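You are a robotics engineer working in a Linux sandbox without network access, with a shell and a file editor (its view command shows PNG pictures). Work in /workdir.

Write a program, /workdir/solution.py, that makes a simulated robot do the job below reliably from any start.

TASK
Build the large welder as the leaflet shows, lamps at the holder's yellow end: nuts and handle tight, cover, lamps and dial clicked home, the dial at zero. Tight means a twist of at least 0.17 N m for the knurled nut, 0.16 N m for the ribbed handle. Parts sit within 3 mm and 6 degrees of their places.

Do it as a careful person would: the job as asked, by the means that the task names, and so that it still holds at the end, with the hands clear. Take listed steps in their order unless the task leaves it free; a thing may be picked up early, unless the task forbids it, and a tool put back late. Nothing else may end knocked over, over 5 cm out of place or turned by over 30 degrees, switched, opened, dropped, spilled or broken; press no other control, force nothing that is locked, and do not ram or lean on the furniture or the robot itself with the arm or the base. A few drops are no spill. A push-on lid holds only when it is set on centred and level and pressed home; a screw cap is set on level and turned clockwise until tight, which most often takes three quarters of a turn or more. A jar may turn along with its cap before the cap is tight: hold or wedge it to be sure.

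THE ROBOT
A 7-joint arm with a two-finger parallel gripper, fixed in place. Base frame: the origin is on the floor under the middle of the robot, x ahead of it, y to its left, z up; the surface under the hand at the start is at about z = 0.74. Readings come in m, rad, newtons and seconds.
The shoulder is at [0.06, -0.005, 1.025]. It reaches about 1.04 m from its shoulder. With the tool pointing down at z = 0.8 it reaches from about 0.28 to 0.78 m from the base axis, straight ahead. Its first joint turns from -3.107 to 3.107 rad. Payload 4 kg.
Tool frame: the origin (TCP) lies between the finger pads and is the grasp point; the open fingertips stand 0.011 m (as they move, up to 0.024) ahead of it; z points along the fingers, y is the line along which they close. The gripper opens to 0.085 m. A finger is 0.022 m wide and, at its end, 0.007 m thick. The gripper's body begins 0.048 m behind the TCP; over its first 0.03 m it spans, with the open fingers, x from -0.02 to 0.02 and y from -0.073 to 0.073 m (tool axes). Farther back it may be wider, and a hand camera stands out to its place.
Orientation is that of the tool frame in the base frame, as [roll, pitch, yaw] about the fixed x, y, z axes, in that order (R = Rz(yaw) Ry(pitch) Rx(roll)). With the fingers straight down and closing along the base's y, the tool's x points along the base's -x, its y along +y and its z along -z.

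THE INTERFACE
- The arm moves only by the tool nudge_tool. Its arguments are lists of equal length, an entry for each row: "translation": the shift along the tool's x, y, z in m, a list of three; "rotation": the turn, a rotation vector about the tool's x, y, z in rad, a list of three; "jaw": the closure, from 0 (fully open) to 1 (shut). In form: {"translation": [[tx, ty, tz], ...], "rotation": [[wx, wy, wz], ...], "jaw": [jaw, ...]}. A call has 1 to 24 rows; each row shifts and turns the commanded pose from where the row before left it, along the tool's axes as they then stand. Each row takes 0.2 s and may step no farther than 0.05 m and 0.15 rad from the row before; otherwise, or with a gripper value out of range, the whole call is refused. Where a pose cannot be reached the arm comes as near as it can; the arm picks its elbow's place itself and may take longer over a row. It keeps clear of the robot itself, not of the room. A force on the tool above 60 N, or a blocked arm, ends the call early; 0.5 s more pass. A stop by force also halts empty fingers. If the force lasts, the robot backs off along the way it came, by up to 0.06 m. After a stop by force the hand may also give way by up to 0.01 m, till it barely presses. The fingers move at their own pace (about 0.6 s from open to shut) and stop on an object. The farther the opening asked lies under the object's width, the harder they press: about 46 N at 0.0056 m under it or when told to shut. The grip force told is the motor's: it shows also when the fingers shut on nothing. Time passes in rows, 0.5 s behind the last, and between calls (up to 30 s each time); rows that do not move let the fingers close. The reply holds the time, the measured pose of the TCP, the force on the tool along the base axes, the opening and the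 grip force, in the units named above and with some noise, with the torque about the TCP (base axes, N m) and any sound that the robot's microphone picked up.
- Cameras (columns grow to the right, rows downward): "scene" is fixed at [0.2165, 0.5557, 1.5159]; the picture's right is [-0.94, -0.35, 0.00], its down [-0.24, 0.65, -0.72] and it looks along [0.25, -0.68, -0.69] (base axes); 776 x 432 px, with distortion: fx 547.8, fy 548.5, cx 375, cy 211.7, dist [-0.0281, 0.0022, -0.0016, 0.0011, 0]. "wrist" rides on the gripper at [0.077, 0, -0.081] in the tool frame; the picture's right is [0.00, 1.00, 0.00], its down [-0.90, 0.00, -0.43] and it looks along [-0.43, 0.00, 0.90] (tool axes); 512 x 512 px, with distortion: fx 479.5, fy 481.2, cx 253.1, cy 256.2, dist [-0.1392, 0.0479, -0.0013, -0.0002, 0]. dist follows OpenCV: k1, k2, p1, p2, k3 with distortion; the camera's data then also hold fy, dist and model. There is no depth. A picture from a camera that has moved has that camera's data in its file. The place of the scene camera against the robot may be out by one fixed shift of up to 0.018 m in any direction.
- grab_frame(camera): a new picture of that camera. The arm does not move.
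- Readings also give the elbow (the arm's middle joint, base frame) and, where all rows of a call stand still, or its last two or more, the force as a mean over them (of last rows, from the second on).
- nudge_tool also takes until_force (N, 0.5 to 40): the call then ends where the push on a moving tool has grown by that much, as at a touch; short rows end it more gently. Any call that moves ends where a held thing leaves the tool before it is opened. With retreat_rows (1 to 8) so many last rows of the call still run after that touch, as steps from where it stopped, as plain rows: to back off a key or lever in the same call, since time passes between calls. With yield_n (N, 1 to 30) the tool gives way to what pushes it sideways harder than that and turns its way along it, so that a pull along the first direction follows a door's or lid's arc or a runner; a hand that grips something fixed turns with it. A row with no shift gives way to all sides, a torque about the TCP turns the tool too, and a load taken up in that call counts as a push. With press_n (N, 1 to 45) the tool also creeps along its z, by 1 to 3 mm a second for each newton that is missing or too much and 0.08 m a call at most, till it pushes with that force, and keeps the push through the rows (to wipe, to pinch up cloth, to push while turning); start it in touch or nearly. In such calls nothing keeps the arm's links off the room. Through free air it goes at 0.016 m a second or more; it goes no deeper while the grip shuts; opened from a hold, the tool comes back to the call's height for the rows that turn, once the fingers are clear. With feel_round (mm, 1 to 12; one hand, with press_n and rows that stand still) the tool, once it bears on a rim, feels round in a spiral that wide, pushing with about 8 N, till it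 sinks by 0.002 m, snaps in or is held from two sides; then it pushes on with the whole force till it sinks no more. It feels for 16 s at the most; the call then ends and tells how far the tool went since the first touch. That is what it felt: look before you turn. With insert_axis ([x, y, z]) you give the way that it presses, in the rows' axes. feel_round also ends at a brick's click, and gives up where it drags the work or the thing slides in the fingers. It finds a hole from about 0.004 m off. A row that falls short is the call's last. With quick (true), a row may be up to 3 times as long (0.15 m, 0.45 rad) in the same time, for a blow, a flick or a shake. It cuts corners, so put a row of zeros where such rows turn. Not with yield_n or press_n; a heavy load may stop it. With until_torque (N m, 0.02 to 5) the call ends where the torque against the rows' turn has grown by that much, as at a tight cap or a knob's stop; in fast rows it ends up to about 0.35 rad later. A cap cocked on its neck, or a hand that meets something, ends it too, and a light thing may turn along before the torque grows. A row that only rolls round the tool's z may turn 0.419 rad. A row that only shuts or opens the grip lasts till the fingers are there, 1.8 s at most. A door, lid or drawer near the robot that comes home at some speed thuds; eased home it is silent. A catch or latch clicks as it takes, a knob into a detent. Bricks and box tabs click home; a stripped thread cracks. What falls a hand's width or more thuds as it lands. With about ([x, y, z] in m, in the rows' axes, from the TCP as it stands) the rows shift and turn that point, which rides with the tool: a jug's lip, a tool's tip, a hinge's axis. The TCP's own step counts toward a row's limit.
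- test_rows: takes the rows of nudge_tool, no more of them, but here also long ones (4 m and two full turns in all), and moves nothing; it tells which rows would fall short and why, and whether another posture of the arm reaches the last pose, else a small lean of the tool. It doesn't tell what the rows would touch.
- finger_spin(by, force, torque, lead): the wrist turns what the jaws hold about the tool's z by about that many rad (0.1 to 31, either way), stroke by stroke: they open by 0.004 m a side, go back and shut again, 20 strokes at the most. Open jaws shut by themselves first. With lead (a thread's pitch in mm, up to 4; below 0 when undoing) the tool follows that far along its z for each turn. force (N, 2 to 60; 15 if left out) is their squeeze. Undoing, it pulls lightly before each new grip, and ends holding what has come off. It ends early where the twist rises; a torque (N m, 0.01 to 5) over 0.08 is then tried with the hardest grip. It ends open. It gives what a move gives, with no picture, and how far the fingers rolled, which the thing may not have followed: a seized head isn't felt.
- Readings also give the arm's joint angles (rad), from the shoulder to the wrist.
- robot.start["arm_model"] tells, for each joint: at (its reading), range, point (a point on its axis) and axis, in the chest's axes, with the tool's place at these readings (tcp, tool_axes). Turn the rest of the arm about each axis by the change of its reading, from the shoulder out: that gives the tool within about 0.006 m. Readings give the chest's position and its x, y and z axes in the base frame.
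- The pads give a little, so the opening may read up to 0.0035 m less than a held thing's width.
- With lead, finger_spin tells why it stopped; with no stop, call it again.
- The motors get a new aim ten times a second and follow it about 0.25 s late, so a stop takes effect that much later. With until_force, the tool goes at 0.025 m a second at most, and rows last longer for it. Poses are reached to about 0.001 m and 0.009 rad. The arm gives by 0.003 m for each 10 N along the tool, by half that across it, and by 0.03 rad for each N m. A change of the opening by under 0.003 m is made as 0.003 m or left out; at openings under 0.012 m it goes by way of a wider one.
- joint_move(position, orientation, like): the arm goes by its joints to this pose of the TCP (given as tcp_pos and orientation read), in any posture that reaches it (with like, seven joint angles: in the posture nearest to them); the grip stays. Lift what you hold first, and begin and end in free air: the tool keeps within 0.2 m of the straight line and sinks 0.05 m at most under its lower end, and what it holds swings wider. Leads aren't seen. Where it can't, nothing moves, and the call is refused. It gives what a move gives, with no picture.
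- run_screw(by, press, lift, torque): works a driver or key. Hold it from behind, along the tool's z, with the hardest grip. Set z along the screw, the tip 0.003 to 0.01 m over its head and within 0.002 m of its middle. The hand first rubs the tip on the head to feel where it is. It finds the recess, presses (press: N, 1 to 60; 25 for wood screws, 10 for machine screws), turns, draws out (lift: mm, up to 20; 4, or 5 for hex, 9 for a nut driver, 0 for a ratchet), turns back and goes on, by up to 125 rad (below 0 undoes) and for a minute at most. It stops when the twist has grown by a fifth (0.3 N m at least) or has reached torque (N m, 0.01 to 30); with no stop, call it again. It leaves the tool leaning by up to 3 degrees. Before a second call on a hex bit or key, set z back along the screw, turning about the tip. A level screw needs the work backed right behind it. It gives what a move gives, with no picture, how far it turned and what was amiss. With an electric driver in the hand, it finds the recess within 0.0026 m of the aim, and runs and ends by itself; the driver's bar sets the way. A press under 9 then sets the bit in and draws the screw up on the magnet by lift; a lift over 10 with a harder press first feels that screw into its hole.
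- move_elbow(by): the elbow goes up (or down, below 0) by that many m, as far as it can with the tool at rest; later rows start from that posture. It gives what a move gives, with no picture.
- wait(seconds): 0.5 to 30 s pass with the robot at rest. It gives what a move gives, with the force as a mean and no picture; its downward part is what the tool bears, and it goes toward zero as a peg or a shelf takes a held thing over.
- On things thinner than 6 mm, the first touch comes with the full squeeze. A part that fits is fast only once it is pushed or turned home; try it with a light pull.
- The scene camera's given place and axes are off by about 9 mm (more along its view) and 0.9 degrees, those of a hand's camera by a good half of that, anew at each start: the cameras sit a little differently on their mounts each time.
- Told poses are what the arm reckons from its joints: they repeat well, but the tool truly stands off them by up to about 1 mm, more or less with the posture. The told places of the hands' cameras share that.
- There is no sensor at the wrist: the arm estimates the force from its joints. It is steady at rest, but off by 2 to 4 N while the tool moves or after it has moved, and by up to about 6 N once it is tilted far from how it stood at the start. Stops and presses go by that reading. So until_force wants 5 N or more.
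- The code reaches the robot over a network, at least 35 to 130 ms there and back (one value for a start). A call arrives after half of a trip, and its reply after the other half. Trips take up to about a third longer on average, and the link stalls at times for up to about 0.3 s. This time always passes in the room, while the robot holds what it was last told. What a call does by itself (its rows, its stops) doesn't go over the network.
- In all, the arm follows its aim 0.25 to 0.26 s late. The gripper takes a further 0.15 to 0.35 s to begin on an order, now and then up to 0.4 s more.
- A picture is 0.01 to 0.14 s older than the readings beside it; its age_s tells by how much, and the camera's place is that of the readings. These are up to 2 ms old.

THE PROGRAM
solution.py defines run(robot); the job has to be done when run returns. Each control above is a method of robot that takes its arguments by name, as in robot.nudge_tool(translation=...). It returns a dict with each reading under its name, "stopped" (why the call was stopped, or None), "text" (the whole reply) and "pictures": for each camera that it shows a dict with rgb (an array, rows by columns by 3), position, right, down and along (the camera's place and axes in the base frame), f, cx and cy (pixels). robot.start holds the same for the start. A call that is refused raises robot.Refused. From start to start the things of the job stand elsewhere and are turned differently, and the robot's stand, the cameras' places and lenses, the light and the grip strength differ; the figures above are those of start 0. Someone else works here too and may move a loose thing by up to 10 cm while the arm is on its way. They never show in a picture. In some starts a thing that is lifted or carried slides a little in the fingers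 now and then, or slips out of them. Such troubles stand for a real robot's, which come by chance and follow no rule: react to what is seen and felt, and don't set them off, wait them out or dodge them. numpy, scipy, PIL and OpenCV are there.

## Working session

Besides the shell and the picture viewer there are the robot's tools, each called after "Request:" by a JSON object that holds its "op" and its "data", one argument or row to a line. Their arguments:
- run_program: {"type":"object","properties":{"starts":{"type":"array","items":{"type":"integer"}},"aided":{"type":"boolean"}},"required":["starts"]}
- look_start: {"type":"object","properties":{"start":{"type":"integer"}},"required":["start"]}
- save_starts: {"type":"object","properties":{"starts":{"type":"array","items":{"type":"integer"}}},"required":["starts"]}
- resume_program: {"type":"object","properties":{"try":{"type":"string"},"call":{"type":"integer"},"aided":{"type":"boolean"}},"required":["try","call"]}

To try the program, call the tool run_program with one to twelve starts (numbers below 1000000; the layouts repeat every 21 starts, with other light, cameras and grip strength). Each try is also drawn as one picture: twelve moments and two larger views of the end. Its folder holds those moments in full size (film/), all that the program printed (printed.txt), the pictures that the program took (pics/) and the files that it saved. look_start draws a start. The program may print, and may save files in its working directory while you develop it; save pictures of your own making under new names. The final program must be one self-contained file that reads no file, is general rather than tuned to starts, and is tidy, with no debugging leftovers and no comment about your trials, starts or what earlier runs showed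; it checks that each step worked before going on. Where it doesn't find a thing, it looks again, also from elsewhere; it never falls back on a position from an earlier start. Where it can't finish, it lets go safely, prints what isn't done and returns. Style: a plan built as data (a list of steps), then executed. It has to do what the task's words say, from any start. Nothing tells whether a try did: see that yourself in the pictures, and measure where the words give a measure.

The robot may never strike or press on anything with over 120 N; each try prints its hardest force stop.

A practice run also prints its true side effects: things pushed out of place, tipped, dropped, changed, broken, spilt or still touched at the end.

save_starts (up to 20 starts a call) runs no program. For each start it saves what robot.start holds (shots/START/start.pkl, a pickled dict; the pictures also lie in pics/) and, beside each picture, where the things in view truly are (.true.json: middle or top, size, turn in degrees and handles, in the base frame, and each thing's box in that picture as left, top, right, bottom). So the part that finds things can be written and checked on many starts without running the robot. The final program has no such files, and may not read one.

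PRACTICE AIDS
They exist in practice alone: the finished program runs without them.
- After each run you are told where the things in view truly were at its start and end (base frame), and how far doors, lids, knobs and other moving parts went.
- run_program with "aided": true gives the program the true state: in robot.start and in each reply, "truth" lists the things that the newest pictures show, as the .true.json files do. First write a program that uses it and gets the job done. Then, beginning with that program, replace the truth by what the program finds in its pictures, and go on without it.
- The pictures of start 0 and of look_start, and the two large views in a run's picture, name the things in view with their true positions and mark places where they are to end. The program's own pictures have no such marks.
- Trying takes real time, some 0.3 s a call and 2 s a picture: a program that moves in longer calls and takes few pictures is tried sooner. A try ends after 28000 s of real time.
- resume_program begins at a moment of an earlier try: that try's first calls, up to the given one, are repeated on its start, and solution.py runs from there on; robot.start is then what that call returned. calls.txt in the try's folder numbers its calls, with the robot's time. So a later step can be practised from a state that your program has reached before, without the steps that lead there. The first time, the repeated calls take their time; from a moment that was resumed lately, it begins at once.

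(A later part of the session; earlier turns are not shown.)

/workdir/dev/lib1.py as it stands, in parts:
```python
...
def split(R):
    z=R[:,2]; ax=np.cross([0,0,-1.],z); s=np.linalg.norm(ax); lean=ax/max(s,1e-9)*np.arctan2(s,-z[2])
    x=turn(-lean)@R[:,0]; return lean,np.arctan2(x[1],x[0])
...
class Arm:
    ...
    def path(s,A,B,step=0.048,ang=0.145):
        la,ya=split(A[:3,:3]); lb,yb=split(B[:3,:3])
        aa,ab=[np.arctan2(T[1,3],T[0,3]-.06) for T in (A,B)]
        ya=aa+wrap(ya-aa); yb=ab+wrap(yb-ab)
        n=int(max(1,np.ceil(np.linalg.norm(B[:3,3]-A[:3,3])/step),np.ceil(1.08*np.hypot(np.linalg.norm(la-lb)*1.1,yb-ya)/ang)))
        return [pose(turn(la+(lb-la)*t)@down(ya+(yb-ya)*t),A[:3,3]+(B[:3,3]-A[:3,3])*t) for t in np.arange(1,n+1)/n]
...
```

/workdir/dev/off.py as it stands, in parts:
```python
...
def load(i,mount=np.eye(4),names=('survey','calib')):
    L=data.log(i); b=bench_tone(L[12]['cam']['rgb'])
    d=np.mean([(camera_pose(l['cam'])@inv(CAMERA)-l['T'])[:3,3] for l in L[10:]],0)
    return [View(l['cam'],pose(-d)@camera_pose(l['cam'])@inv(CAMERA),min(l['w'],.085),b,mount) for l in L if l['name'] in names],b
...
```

```bash
cd /workdir; cat src/p3_arm.py
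```

```text
# ---------------------------------------------------------------- the arm

SHOULDER = np.array([0.06, 0.0, 1.025])
UPPER, FORE, HAND = 0.4208, 0.3143, 0.3095
OPEN = 0.085
FLIP = turn(PI * X)
JOINT_LOW, JOINT_HIGH = np.array([[-2.6, -0.6, -1, 0.12, -2.6, -1.4, -2.9], [2.6, 2.1, 1, 2.5, 2.6, 2.04, 2.9]])
RESERVE = np.array([0.1, 0.1, 0, 0.14, 0.1, 0.08, 0.17])


class Trouble(Exception):
    """Something that the present attempt can't get past."""


def joints_for(tool, reserve=RESERVE, like=np.zeros(7)):
    """Joint angles with the elbow straight up, or None where they come too near their limits.
    The wrist may bend either way; the one nearer to like is taken."""
    wrist = tool[:3, 3] - HAND * tool[:3, 2] - SHOULDER
    bend = (wrist @ wrist - UPPER ** 2 - FORE ** 2) / (2 * UPPER * FORE)
    if abs(bend) >= 1:
        return None
    base, elbow = heading(wrist), np.arccos(bend)
    lift = np.arctan2(norm(wrist[:2]), wrist[2]) - np.arctan2(FORE * np.sin(elbow), UPPER + FORE * bend)
    M = turn(-(lift + elbow) * Y) @ turn(-base * Z) @ tool
    roll, pitch, spin = -heading(M[:, 2]), np.arccos(np.clip(M[2, 2], -1, 1)), np.arctan2(M[2, 1], M[2, 0])
    ways = np.array([[base, lift, 0, elbow, roll, pitch, spin],
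                     [base, lift, 0, elbow, wrap(roll + PI), -pitch, wrap(spin + PI)]])
    ways = ways[((ways >= JOINT_LOW + reserve) & (ways <= JOINT_HIGH - reserve)).all(1) & (True, abs(roll) > 2.1)]
    return min(ways, key=lambda joints: abs(joints - like)[4:].sum(), default=None)


def tool_for(q):
    return (pose(SHOULDER) @ turn(q[0] * Z) @ turn(q[1] * Y) @ pose(UPPER * Z) @ turn(q[3] * Y) @ pose(FORE * Z)
            @ turn(-q[4] * Z) @ turn(q[5] * Y) @ pose(HAND * Z) @ turn((PI - q[6]) * Z))


def between(A, B, share):
    return pose(A[:3, 3] + share * (B - A)[:3, 3], (A @ turn(share * rotvec(inv(A) @ B)))[:3, :3])


def straight(A, B, step):
    distance, angle = apart(A, B)
    count = max(1, int(np.ceil(max(distance / step, angle / min(0.14, 8 * step)))))
    return [between(A, B, (k + 1) / count) for k in range(count)]


def raised(T, height):
    return pose(height * Z) @ T


def backed(tool, distance):
    return tool @ pose(-distance * Z)


def gazing(target, yaw, tilt, distance):
    """The tool pose that centres target in the picture, the camera leaning out on the side yaw."""
    return pose(target) @ turn(yaw * Z) @ turn(tilt * Y) @ FLIP @ turn(PI / 2 * Z) @ pose(-distance * Z) @ inv(CAMERA)


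def within_reach(tool):
    """The pose, or one shifted as little as needed toward the middle of the arm's range."""
    way = outward(heading(tool[:3, 3] - SHOULDER))
    for shift in sorted(0.015 * np.arange(-20, 10), key=abs):
        if joints_for(pose(shift * way) @ tool, RESERVE * (shift != 0)) is not None:
            return pose(shift * way) @ tool
    return tool


class Arm:
    """The robot's controls, in terms of poses in the base frame, which is shifted by lift so as
    to have the bench at TABLE. Rows are relative to the pose last commanded, which is kept as aim."""

    def __init__(self, robot):
        self.robot, self.reading, self.lift = robot, robot.start, np.zeros(3)
        self.aim, self.aim_known = self.tool, False
        self.opening, self.sound = min(OPEN, self.width), None

    @property
    def tool(self):
        attitude = Rotation.from_euler("xyz", self.reading["orientation"]).as_matrix()
        return pose(self.reading["tcp_pos"] + self.lift, attitude)

    @property
    def width(self):
        return self.reading["gripper_width"]

    @property
    def joints(self):
        return np.array(self.reading["joint angles"])

    @property
    def force(self):
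        return np.array(self.reading["wrist_force"])

    @property
    def stopped(self):
        return self.reading["stopped"] or ""

    @property
    def fell_short(self):
        return "out of reach" in self.reading["text"]

    @property
    def cramped(self):
        """Whether a joint has come to its end, or the wrist has rolled over on passing its straight posture."""
        roll, pitch = self.joints[4:6]
        return self.fell_short or abs(pitch) > 0.3 and abs(roll) > (2.7 if pitch > 0 else 1.8)

    @property
    def clicked(self):
        return self.sound in ("snap", "click")

    def read(self, reply):
        """Takes in a reply, and keeps the last sound of something clicking home or popping off."""
        self.reading = reply
        self.sound = [self.sound, *re.findall("snap|click|pop", str(reply.get("heard")))][-1]

    def call(self, control, **arguments):
        """Runs a control that moves the tool in its own way."""
        self.read(getattr(self.robot, control)(**arguments))
        self.aim, self.aim_known = self.tool, False

    def follow(self, poses, **options):
        """Moves through the poses, a row for each; False if it was stopped on the way."""
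        for first in range(0, len(poses), 24):
            chain = [self.aim] + poses[first:first + 24]
            steps = [inv(a) @ b for a, b in itertools.pairwise(chain)]
            self.read(self.robot.nudge_tool(
                translation=[step[:3, 3].tolist() for step in steps],
                rotation=[rotvec(step).tolist() for step in steps],
                jaw=[float(1 - self.opening / OPEN)] * len(steps), **options))
            self.aim = chain[-1]
            if self.stopped or self.fell_short:
                "as was asked" in self.stopped or log("  STOP", self.stopped[:70], off(self.tool, self.aim), self.force)  #DEV
                passed = [T for a, b in itertools.pairwise(chain) for T in straight(a, b, 0.0005)]
                passed = [self.tool] if self.fell_short else passed
                self.aim = min(passed, key=lambda T: apart(T, self.tool) @ np.array([1, 0.1]))
                self.aim_known = False
                return False
        return True

    def move(self, goal, step=0.01, rest=0, **options):
        return self.follow(straight(self.aim, goal, step) + [goal] * rest, **options)

    def push(self, force, rows=2, **options):
        """Presses straight down, where the tool stands."""
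        attitude = self.aim[:3, :3]
        self.follow([self.aim] * rows, press_n=force, insert_axis=(-attitude[2]).tolist(), **options)
        self.aim, self.aim_known = pose(self.tool[:3, 3], attitude), False

    def come_to_rest(self):
        """In free air: waits till the tool stands, and draws aim toward where it does."""
        before = self.aim
        for _ in range(4):
            if apart(self.tool, before) @ np.array([1, 0.1]) < 0.002:
                break
            before = self.tool
            self.follow([self.aim] * 2)
        self.aim, self.aim_known = between(self.aim, self.tool, 0.4 if self.aim_known else 0.9), True

    def set_jaws(self, opening):
        self.opening = float(np.clip(opening, 0, OPEN))
        self.follow([self.aim] * 2)

    def swing(self, goal):
        """Goes to a pose by the joints, into the posture with the elbow up; False if refused."""
        try:
            self.call("joint_move", position=(goal[:3, 3] - self.lift).tolist(), like=joints_for(goal, 0).tolist(),
                      orientation=Rotation.from_matrix(goal[:3, :3]).as_euler("xyz").tolist())
        except self.robot.Refused as refusal:
            log("refused", refusal)  #DEV
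            return False
        if apart(self.tool, goal)[0] < 0.003:
            self.aim, self.aim_known = goal, True
        return True

    def unwind(self):
        """Up from the work, and from any posture to the one with the elbow up and the camera facing outward."""
        for _ in range(6):
            if self.aim[2, 3] < 1.05:
                self.move(within_reach(raised(self.aim, 1.1 - self.aim[2, 3])), 0.04)
        side = heading(self.tool[:3, 3] - SHOULDER)
        home = tool_for([side, 0.1, 0, 1.6, 0, PI - 1.7, 0])
        log("  UNWIND", self.joints)  #DEV
        for _ in range(4):
            if self.swing(home) and abs(self.joints[2]) < 0.4 and not self.cramped:
                return
            self.move(pose(tool_for([side, 0, 0, 1.65, 0, PI - 1.65, 0])[:3, 3], self.aim[:3, :3]), 0.04)
            self.call("move_elbow", by=0.2)
        raise Trouble("the arm can't get into its working posture")


# ---------------------------------------------------------------- keeping clear

@dataclass
class Grip:
    """The tool's pose in a part's frame, the part's width, and the opening that passes it.
    A rough grip closes askew, so that the part turns in it."""
    tool: np.ndarray
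    width: float
    opening: float
    rough: bool = False


def hand_at(tool, width):
    return [Thing(kind, tool) for kind in (jaws(round(width, 3), BULK), PALM, WRIST)]


def headroom(movers):
    """Height of the lowest point of these things above the bench."""
    return min((mover.shape.wires @ mover.pose[2, :3]).min() + mover.pose[2, 3] for mover in movers) - TABLE


def clearance(movers, things, enough):
    for mover, thing in itertools.product(movers, things):
        if enough > 0 and norm(mover.centre - thing.centre) < mover.shape.radius + thing.shape.radius + enough:
            enough = gap(mover, thing, enough)
    return enough


def route(start, posture, goal, width, things, load=None):
    """Rows from start (joints at posture) to goal that keep clear, as low as may be and slower near things.
    load is a thing in the hand, its pose given in the tool frame."""
    def room(tool):
        movers = hand_at(tool, width) + ([Thing(load.kind, tool @ load.pose)] if load else [])
        return clearance(movers, things, min(0.05, headroom(movers)))

    ends = [(end, min(room(end), 0.02)) for end in (start, goal)]

    def leg(A, qa, B, qb, widening):
        plumb = norm((A - B)[:2, 3]) < 0.1 and apart(A, B)[1] < 0.05
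        by_joints = qa is not None and qb is not None and max(abs(qb - qa)) > 0.45 and not plumb
        rows, share = [A], 0.0

        def at(t):
            return tool_for(qa + t * (qb - qa)) if by_joints else between(A, B, t)

        while share < 1:
            free = room(rows[-1])
            if free < min(0.02, *(0.6 * own + widening * apart(rows[-1], end)[0] - 0.002 for end, own in ends)):
                return None
            distance, angle = apart(at(share), at(share + 0.01))
            pace = np.clip(0.008 + 0.8 * free, 0.008, 0.046)
            share = min(1, share + 0.01 / max(distance / pace, angle / min(0.135, 5 * pace), 1e-6))
            rows += straight(rows[-1], at(share), 0.049)
        return rows[1:]

    top, final = max(start[2, 3], goal[2, 3]), joints_for(goal, like=posture / 2)
    final = posture if final is None else final
    for widening, rise in itertools.product((0.15, 0.02), (None, 0, 0.03, 0.06, 0.1, 0.15, 0.2, 0.26)):
        stops = [] if rise is None else [within_reach(raised(T, top + rise - T[2, 3])) for T in (start, goal)]
        if any(joints_for(stop, 0) is None for stop in stops):
            continue
        rows, chain = [], [start, *stops, goal]
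        joints = [joints_for(T, 0, posture if 2 * k < len(chain) else final) for k, T in enumerate(chain)]
        for (A, qa), (B, qb) in itertools.pairwise(zip(chain, joints)):
            piece = leg(A, qa, B, qb, widening) if max(apart(A, B)) > 1e-5 else []
            if piece is None:
                break
            rows += piece
        else:
            return rows
    return None


def spun(T, count):
    return [T @ turn(2 * PI * k / count * Z) for k in range(count)]


def lean_of(tool):
    return np.degrees(np.arccos(np.clip(-tool[2, 2], -1, 1)))


def closings(part):
    """Lines along which the pads can close on a part: frame (y along the line), width, cost."""
    kind = part.kind
    height, _, *widths = np.array(kind.hold) * MM
    height = max(height - 0.007, 0.002) if part.pose[2, 2] < -0.5 else height
    frames = spun(pose(height * Z), 1 if kind.same == 0 else 24 if kind.alike > 4 else 2 * len(widths))
    lines = [(frame, widths[k % len(widths)], 0.5 * (k % len(widths))) for k, frame in enumerate(frames)]
    length = kind.shape.high[kind.shape.half[:, 0] > 0.012 * bool(kind.same), 2].max()
    if length < (0.075 if kind.same else 0.03) and abs(part.pose[2, 2]) < 0.5:
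        lines += [(pose(length / 2 * Z) @ turn(side * PI / 2 * X), length, 1.5) for side in SIDES]
    if kind.shape.radius > 0.06 and abs(part.pose[2, 0]) > 0.5:
        upper = pose((0.045 * np.sign(part.pose[2, 0]), 0, min(height, 0.045)))
        lines += [(frame, widths[0], 3) for frame in spun(upper, 2)]
    return lines


def stances(part, line):
    """Poses that the part may be taken in, with their costs: a round one is the same all
    round, and another rocks into line with slightly slanting pads."""
    if part.kind.same == 0:
        return [(T, 0) for T in spun(part.pose, 24)]
    return [(part.pose @ line @ turn(rock * X) @ inv(line), 30 * abs(rock)) for rock in (0, 0.1, -0.1, 0.2, -0.2)]


def lump(part):
    """The upright cylinder that encloses the part as it lies."""
    points = place(part.pose, part.shape.wires) / MM
    (x, y), radius = cv2.minEnclosingCircle(np.float32(points[:, :2]))
    low, height = points[:, 2].min(), np.ptp(points[:, 2])
    middle = np.median(points[:, 2]) - low
    kind = Kind("lump", Shape(rod(radius, 0, height, BLACK)), same=0, hold=(middle, 6, 2 * radius))
    return Thing(kind, pose(np.array([x, y, low]) * MM))


def plan_carry(part, goals, things, start, stroke=0.03, most_lean=60):
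    """The best way to take the part and bring it to one of the goal poses, which it enters from
    stroke above. Gives the tool's pose for taking it, the grip and the goal; or None."""
    deepest, here, rooms = part.kind.hold[1] * MM, joints_for(start), {}

    def reachable(poses, base, limit, slant=0.28):
        for T, cost in poses:
            tool = T @ base
            lean = lean_of(tool)
            joints = joints_for(tool) if lean < limit + 3 and abs(tool[2, 1]) < slant else None
            if joints is not None:
                strain = 0.2 * abs(joints[6]) + max(0, abs(joints[6]) - 1.5) + 3 * max(0, 0.6 - joints[3]) + 3 * abs(tool[2, 1])
                yield T, joints, cost + strain + lean / 25 + (lean / 45) ** 2

    def room(tool, grip, lift):
        key = (tool.tobytes(), grip.opening)
        if key not in rooms:
            free = 0.006 if headroom(hand_at(tool, grip.width)[:2]) > 0.001 else -1
            for stance, width in [(tool, grip.opening), (tool, grip.width),
                                  *[(backed(tool, d), grip.opening) for d in (0.015, 0.03, 0.045)],
                                  *[(raised(tool, d), grip.width) for d in (lift / 2, lift)]]:
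                if free > 0.0008:
                    free = clearance(hand_at(stance, width), things, free) if joints_for(stance) is not None else -1
            for height, start in itertools.product((0.06, 0.1, 0.14), (tool, backed(tool, 0.045))):
                if free > 0.0008:
                    free = clearance(hand_at(raised(start, height), grip.opening), things, free + height / 30) - height / 30
            way_out = free > 0.0008 and joints_for(within_reach(raised(backed(tool, 0.045), 0.1)), 0) is not None
            rooms[key] = free if way_out else -1
        return rooms[key]

    def embraces(grip):
        key = grip.tool.tobytes()
        if key not in rooms:
            rooms[key] = clearance(hand_at(grip.tool, grip.width + 0.007), [Thing(part.kind, np.eye(4))], 0.002) > 0.001
        return rooms[key]

    options = []
    for (frame, width, extra), tilt in itertools.product(closings(part), np.radians(np.arange(-180, 180, 15))):
        base = frame @ turn(tilt * Y) @ FLIP @ pose(-tip_ahead(width) * Z)
        takes = list(reachable(stances(part, frame), base, 62, 0.55))
        gives = list(reachable([(goal, 0) for goal in goals], base, most_lean)) if takes else []
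        for (T, qt, taking), (goal, qg, giving) in itertools.product(takes, gives):
            travel = 0.25 * norm(qg - qt) + (0 if here is None else 0.1 * norm(qt - here))
            options.append((extra + taking + giving + travel, base, width, T, goal))
    pads = sorted((2 * (1 - depth / deepest) + 120 * abs(aside) + 1.0 * (play < 0.01), depth, aside, play)
                  for depth in np.linspace(deepest, 2.5 * MM, 5) for aside in (0, 0.004, -0.004, 0.007, -0.007)
                  for play in (0.012, 0.006) if depth > 0.5 * abs(aside))
    best, lowest = None, np.inf
    for cost, base, width, T, goal in sorted(options, key=lambda option: option[0]):
        for extra, depth, aside, play in pads:
            if cost + extra >= lowest or len(rooms) > 6000:
                break
            grip = Grip(base @ pose((aside, 0, depth)), width, min(OPEN, width + play))
            taking = room(T @ grip.tool, grip, 0.03) if embraces(grip) else -1
            giving = room(goal @ grip.tool, grip, stroke) if taking > 0.0008 else -1
            total = cost + extra + 500 * (0.006 - taking) + 300 * max(0, 0.003 - giving)
            if giving > 0.0008 and total < lowest:
                best, lowest = (T @ grip.tool, grip, goal), total
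    return best


def plan_rake(part, toward, things):
    """A stroke of the closed fingertips along the bench that pushes the part roughly toward
    a place. Gives the tool's pose at its start and the stroke's shift; or None."""
    def free(tool, others):
        return joints_for(tool) is not None and clearance(hand_at(tool, 0), others, 0.004) >= 0.004

    facing = pose(part.centre) @ turn(heading(part.centre - SHOULDER) * Z)
    for aside, lean in itertools.product((0, 0.5, -0.5, 1, -1, 1.5, -1.5), (0, 0.3, -0.3, 0.55, 0.7, -0.7, 0.85, 1, 1.1)):
        shift = 0.07 * outward(heading(toward - part.centre) + aside)
        over = backed(facing @ turn(-lean * Y) @ FLIP, tip_ahead(0))
        starts = [pose((0.003 - headroom(hand_at(over, 0))) * Z - share * shift) @ over for share in np.arange(0.1, 1.5, 0.05)]
        start = next((T for T in starts if clearance(hand_at(T, 0), [part], 0.005) >= 0.005), None)
        if (start is not None and all(free(raised(start, height), [part, *things]) for height in (0, 0.03, 0.06))
                and all(free(pose(share * shift) @ start, things) for share in (0.25, 0.5, 0.75, 1))
                and all(clearance([Thing(part.kind, pose(share * shift) @ part.pose)], things, 1) > 0.01 * share
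                        for share in (0.3, 0.6, 1))):
            return start, shift
    return None
```

```bash
cd /workdir; cat > dev/sheet2.py <<'E'
import sys,glob,os,json
from PIL import Image, ImageDraw
run=sys.argv[1]; lo,hi=int(sys.argv[2]),int(sys.argv[3]); size=int(sys.argv[4]) if len(sys.argv)>4 else 320
fs=[f for f in sorted(glob.glob(f'/workdir/runs/{run}/pics/*_wrist.png')) if lo<=int(os.path.basename(f).split('_')[0])<=hi]
cols=max(1,1280//size); rows=(len(fs)+cols-1)//cols
im=Image.new('RGB',(cols*size,rows*size))
for i,f in enumerate(fs):
    t=Image.open(f).convert('RGB').resize((size,size)); j=json.load(open(f[:-4]+'.json'))
    d=ImageDraw.Draw(t); d.text((3,3),os.path.basename(f)[:4]+' '+str([round(v*1000) for v in j['position']]),fill=(255,255,0))
    im.paste(t,(i%cols*size,i//cols*size))
im.save(sys.argv[5] if len(sys.argv)>5 else '/workdir/view/a.png')
E
python3 dev/sheet2.py 027_start1050 670 720 320 view/a.png; grep -n wait runs/027_start1054/calls.txt; python3 dev/sheet2.py 027_start1070 640 720 256 view/c.png; ls runs/027_start1070/pics | grep png | tr '\n' ' ' | tail -c 1800
```

```text
213:213 366.8 s wait
235:235 414.1 s wait
257:257 460.1 s wait
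ist.png 564_wrist.png 568_wrist.png 571_wrist.png 573_wrist.png 587_wrist.png 591_wrist.png 593_wrist.png 595_wrist.png 597_wrist.png 601_wrist.png 604_wrist.png 611_wrist.png 613_wrist.png 615_wrist.png 619_wrist.png 623_wrist.png 625_wrist.png 639_wrist.png 642_wrist.png 644_wrist.png 646_wrist.png 649_wrist.png 653_wrist.png 657_wrist.png 664_wrist.png 666_wrist.png 668_wrist.png 672_wrist.png 675_wrist.png 677_wrist.png 691_wrist.png 693_wrist.png 695_wrist.png 697_wrist.png 703_wrist.png 705_wrist.png 707_wrist.png 709_wrist.png 715_wrist.png 717_wrist.png 719_wrist.png 721_wrist.png 728_wrist.png 730_wrist.png 732_wrist.png 734_wrist.png 740_wrist.png 742_wrist.png 744_wrist.png 746_wrist.png 748_wrist.png 751_wrist.png 759_wrist.png 761_wrist.png 763_wrist.png 765_wrist.png 769_wrist.png 771_wrist.png 773_wrist.png 775_wrist.png 777_wrist.png 779_wrist.png 781_wrist.png 783_wrist.png 785_wrist.png 787_wrist.png 789_wrist.png 791_wrist.png 793_wrist.png 795_wrist.png 797_wrist.png 799_wrist.png 801_wrist.png 803_wrist.png 808_wrist.png 810_wrist.png 812_wrist.png 814_wrist.png 816_wrist.png 818_wrist.png 820_wrist.png 822_wrist.png 824_wrist.png 826_wrist.png 828_wrist.png 830_wrist.png 832_wrist.png 834_wrist.png 836_wrist.png 838_wrist.png 840_wrist.png 842_wrist.png 846_wrist.png 848_wrist.png 850_wrist.png 852_wrist.png 854_wrist.png 856_wrist.png 858_wrist.png 860_wrist.png 862_wrist.png 864_wrist.png 866_wrist.png 868_wrist.png 870_wrist.png 872_wrist.png 874_wrist.png 876_wrist.png 878_wrist.png 880_wrist.png 883_wrist.png 885_wrist.png 887_wrist.png 889_wrist.png 891_wrist.png 893_wrist.png 895_wrist.png 897_wrist.png 899_wrist.png 901_wrist.png 903_wrist.png 905_wrist.png 907_wrist.png 909_wrist.png 911_wrist.png 913_wrist.png 915_wrist.png 917_wrist.png 
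```

View /workdir/view/a.png

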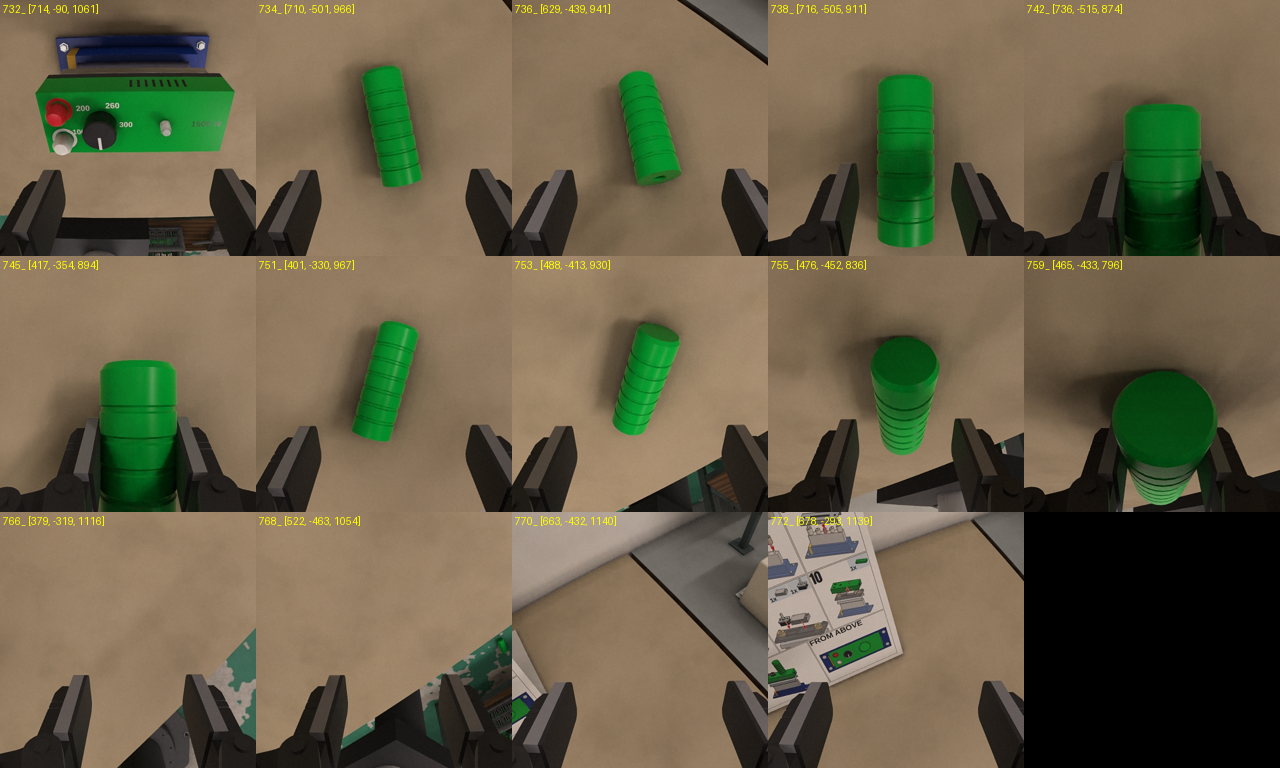

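View /workdir/view/c.png

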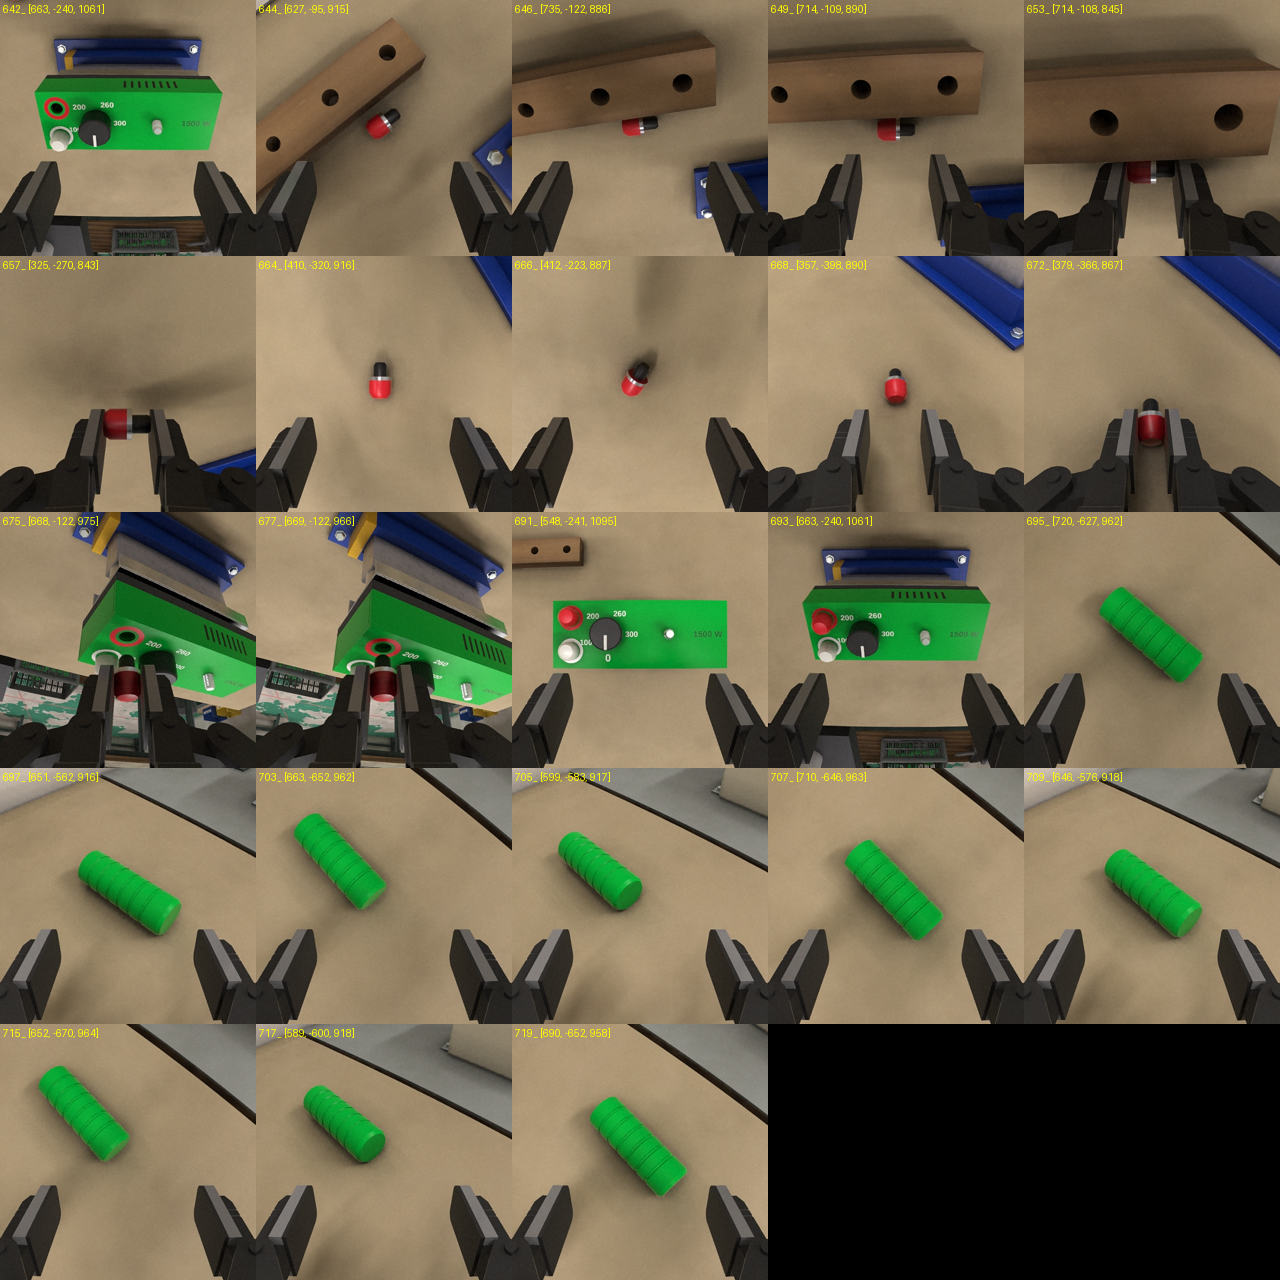

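```bash
cd /workdir; python3 dev/sheet2.py 027_start1050 730 772 256 view/a.png; python3 dev/sheet2.py 027_start1070 719 770 256 view/c.png; ls runs/027_start1054/pics | grep png | cut -d_ -f1 | tr '\n' ' '; python3 dev/sheet2.py 027_start1054 200 300 213 view/b.png; grep -n -A60 "handle" runs/026_start62/log.txt | tail -75 | cut -c1-200
```

```text
000 000 003 005 008 010 012 015 017 019 022 024 026 029 031 033 036 038 040 043 045 048 050 053 055 058 060 063 068 072 074 082 084 086 089 091 096 099 102 109 111 114 116 118 123 126 128 137 139 142 144 146 151 154 156 164 166 169 171 173 177 181 183 191 193 195 197 200 204 207 209 217 219 221 224 226 229 231 233 235 238 242 248 251 253 255 257 259 262 266 273 275 277 279 281 283 286 290 296 299 301 303 307 309 312 316 320 328 330 332 334 337 339 341 344 346 348 350 352 354 356 358 360 362 364 366 368 370 372 377 379 381 383 385 387 389 391 393 395 397 399 401 403 406 408 410 412 415 417 419 421 424 426 428 430 432 434 436 438 440 442 444 446 448 450 455 457 459 461 463 465 467 469 471 473 475 477 479 481 483 485 487 490 27-  94  160   check [82.2 81.2] [0.3 0.4 -0.2 | 0 -0 -0]
28-  94  160 == first heater cpu 63 [-0.48, 0.86, -0.19, 0.97, 0.2, 1.47, 0.31]
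29-  98  167   seen cartridge heater (644.2 -273.1 773.1) yaw 0.0 lean 0.0 s 0.75 [-0.1 0.3 -0.0 | 0 0 0] 
30- 100  173   last 0.88 e0.71 [-0.1 -0.2 0.0 | 0 0 0] lean 0
31- 103  178   gripped 16.1/16.4 37N [0.3 0.3 -0.5 | 2 5 2]
32- 104  178   hand [-0.2 0.1 0.0 | 0 0 0] skew [ 0.  0. -0.] e 0.66
33- 107  182   hand [0.0 0.0 0.1  e 0.70
34- 107  182   base [0.1 -0.2 0.0 | -0 -0 -0]  arm [0.2 -0.3 -0.1 | 1 1 -0]
35- 109  184   hand [-0.0 0.0 0.1  e 0.70
36- 109  184   base [-0.1 0.0 0.0 | -0 -0 0]  arm [0.1 0.1 0.2 | 1 1 0]
37- 112  192   down 0.0 [0.6 0.3 0.0 | 0 -0 2] [-0.1 -0.8  6.1]
38- 119  202   rebase plate [0.1 0.1 0.0 | -0 0 1]
39- 119  202   check [76.4 71. ] [-0.3 0.7 -0.1 | 0 0 0]
40- 119  202 == second heater cpu 70 [-0.49, 0.87, -0.22, 0.95, 0.22, 1.48, 0.3]
41- 123  210   seen cartridge heater (630.2 -191.0 773.3) yaw 0.0 lean 0.0 s 0.78 [0.1 -0.0 0.2 | 0 0 0] 
42- 125  215   last 0.87 e0.73 [-0.4 0.1 0.0 | 0 0 0] lean 0
43- 128  220   gripped 16.5/16.4 37N [0.3 0.0 -0.3 | 3 2 -2]
44- 129  220   hand [-0.3 -0.1 0.0 | -0 -0 -0] skew [ 0.1  0.  -0.1] e 0.66
45- 132  225   hand [-0.0 0.1 0.2  e 0.69
46- 132  225   base [-0.0 0.1 0.0 | 0 0 -0]  arm [0.1 0.4 -0.2 | -1 -2 0]
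47- 134  226   hand [-0.0 0.1 0.0  e 0.69
48- 134  226   base [-0.0 -0.2 0.0 | 0 0 -0]  arm [0.1 -0.0 -0.1 | -1 -2 -0]
49- 137  234   down -0.0 [0.1 -0.4 -0.0 | -2 -3 1] [-0.6  1.8  5.2]
50- 144  244   rebase plate [0.0 -0.1 0.0 | 0 -0 -0]
51- 144  244   check [80.3 73.5] [0.4 0.2 0.0 | -0 0 -0]
52- 144  244 == first ceramic spacer cpu 76 [-0.48, 0.87, -0.21, 0.95, 0.21, 1.48, 0.3]
53- 148  251   seen ceramic spacer (458.4 66.2 751.8) yaw 0.0 lean 0.0 s 0.59 [-0.3 0.1 0.1 | 0 0 0] 
54- 150  253   last 1.04 e0.77 [0.1 -0.1 0.0 | 0 0 0] lean 0
55- 153  258   gripped 17.6/18.0 37N [0.1 -0.4 -0.1 | -4 2 -4]
56- 154  258   hand [-0.2 -0.0 0.0 | -0 0 0] skew [-0.1 -0.   0.1] e 0.70
57- 157  264   hand [-0.0 -0.0 0.1  e 0.67
58- 157  264   base [-0.2 0.1 0.0 | 0 -0 1]  arm [-0.0 -0.1 0.3 | 0 -2 0]
59- 159  265   hand [-0.0 -0.0 0.0  e 0.68
60- 159  265   base [-0.1 -0.0 0.0 | 0 -0 1]  arm [0.1 -0.2 0.2 | 1 -1 0]
61- 162  275   down -0.1 [0.3 -0.1 -0.1 | -2 -1 0] [-1.2  1.   3.7]
62- 169  284   rebase plate [0.1 -0.1 0.0 | -0 -0 0]
63- 169  284   check [73.5 73. ] [0.4 0.6 0.2 | -0 -0 -0]
--
319: 660 1484 == handle cpu 193 [-0.53, 0.82, -0.32, 0.84, 0.27, 1.66, 0.3]
320: 665 1491   seen handle (751.6 -656.9 756.7) yaw -174.9 lean 90.0 s 0.77 [0.0 0.2 0.5 | 0 0 1] [79.  55.5]
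321: 665 1491   RAKE handle (751.6 -656.9 756.2) yaw -174.9 lean 90.0 s 0.77 [-62.9 -30.6   0. ] lean 57
322: 673 1512   seen handle (694.7 -683.2 755.8) yaw -174.1 lean 90.0 s 0.15 [-0.3 1.9 -0.5 | -0 0 13] [15.5 14.3]
323: 673 1512   SOUGHT handle (739.5 -680.0 757.5) yaw 173.5 lean 90.0 s 0.78
324: 677 1518   seen handle (739.2 -679.3 758.1) yaw 173.7 lean 90.0 s 0.76 [-0.3 0.9 1.9 | 0 -0 4] [75.9 51.2]
325: 677 1518   STAGE handle (330.2 -400.2 786.5) yaw -60.0 lean 0.0 s 0.00 
326- 679 1524   last 1.11 e0.74 [1.6 -1.2 0.0 | -0 0 4] lean 61
327- 682 1530   gripped 33.7/33.8 37N [-0.5 -0.1 -0.2 | 4 2 3]
328- 683 1530   hand [0.8 0.1 0.0 | -0 0 -0] skew [ 0.  0. -0.] e 0.66
329- 686 1537   hand [0.0 0.0 0.2  e 0.67
330- 688 1540   down 0.4 [0.6 -0.6 0.4 | 3 -2 0] [ 2.4 -1.4  3.9]
331: 696 1555   seen handle (331.0 -400.9 786.1) yaw -60.0 lean 0.2 s 0.86 [0.2 -0.2 -0.5 | -0 0 0] [86.6 59.9]
332- 698 1557   last 1.01 e0.77 [-0.0 -0.4 0.0 | 0 0 0] lean 0
333- 701 1563   gripped 34.1/33.8 36N [0.2 -0.3 -0.2 | -2 3 -2]
334- 702 1563   hand [0.1 -0.0 0.0 | 0 0 -0] skew [-0. -0.  0.] e 0.73
335- 705 1568   hand [0.2 -0.0 -0.5  e 0.68
336- 705 1568   base [0.0 0.0 0.0 | -0 -0 0]  arm [-0.1 0.2 -0.4 | 1 -0 -0]
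337- 707 1570   hand [0.2 -0.0 -0.3  e 0.69
338- 707 1570   base [-0.2 0.0 0.0 | -0 -0 -0]  arm [-0.2 0.1 0.0 | 1 0 -1]
339- 710 1576   down 4.7 [0.9 -0.5 4.7 | -0 3 0] [ 1.  -1.   1.7]
340- 712 1583   spin 1.187 2  [-0.2 -0.4 -0.2] [0.21, -1.11] 50.4
341- 714 1596   spin 2.601 2  [ 0.5  0.8 -0.5] [0.33, -1.08] 50.4
342- 716 1610   spin 2.601 2  [ 0.2  0.6 -1.2] [0.38, -1.04] 49.9
343- 718 1624   spin 2.601 2  [-1.   0.1 -1.7] [0.39, -1.03] 50.4
344- 720 1637   spin 2.601 2  [-1.4  0.9 -2. ] [0.4, -1.03] 50.4
345- 722 1651   spin 2.601 2  [ 1.   1.7 -2.2] [0.41, -1.03] 50.4
346- 724 1665   spin 2.601 2  [ 0.4 -0.6 -4.7] [0.41, -1.03] 50.4
347- 726 1686   spin 1.99 3 e to the torque asked for [-0.2  0.3 -4.8] [0.03, 0.42] 49.5
348- 728 1700   spin 0.035 2 e to the torque asked for [-0.9 -0.6 -4.6] [-0.18, 1.21] 49.9
349- 734 1708   rebase plate [0.0 0.0 0.0 | -0 0 -0]
350- 734 1708   rebase flange [0.3 -0.2 0.0 | 0 -0 10]
351- 734 1708   rebase thermostat [0.0 0.0 0.0 | -0 -0 -0]
352- 734 1708   rebase cover [0.1 -0.0 0.0 | 0 -0 1]
353- 734 1708   check [88.8 77.6] [0.1 -0.1 -0.2 | -0 -0 0]
354- 734 1708 == end cpu 201 [-0.43, 0.73, -0.02, 0.72, 0.04, 1.75, 0.41]
355- 735 1711 END cpu 201
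```

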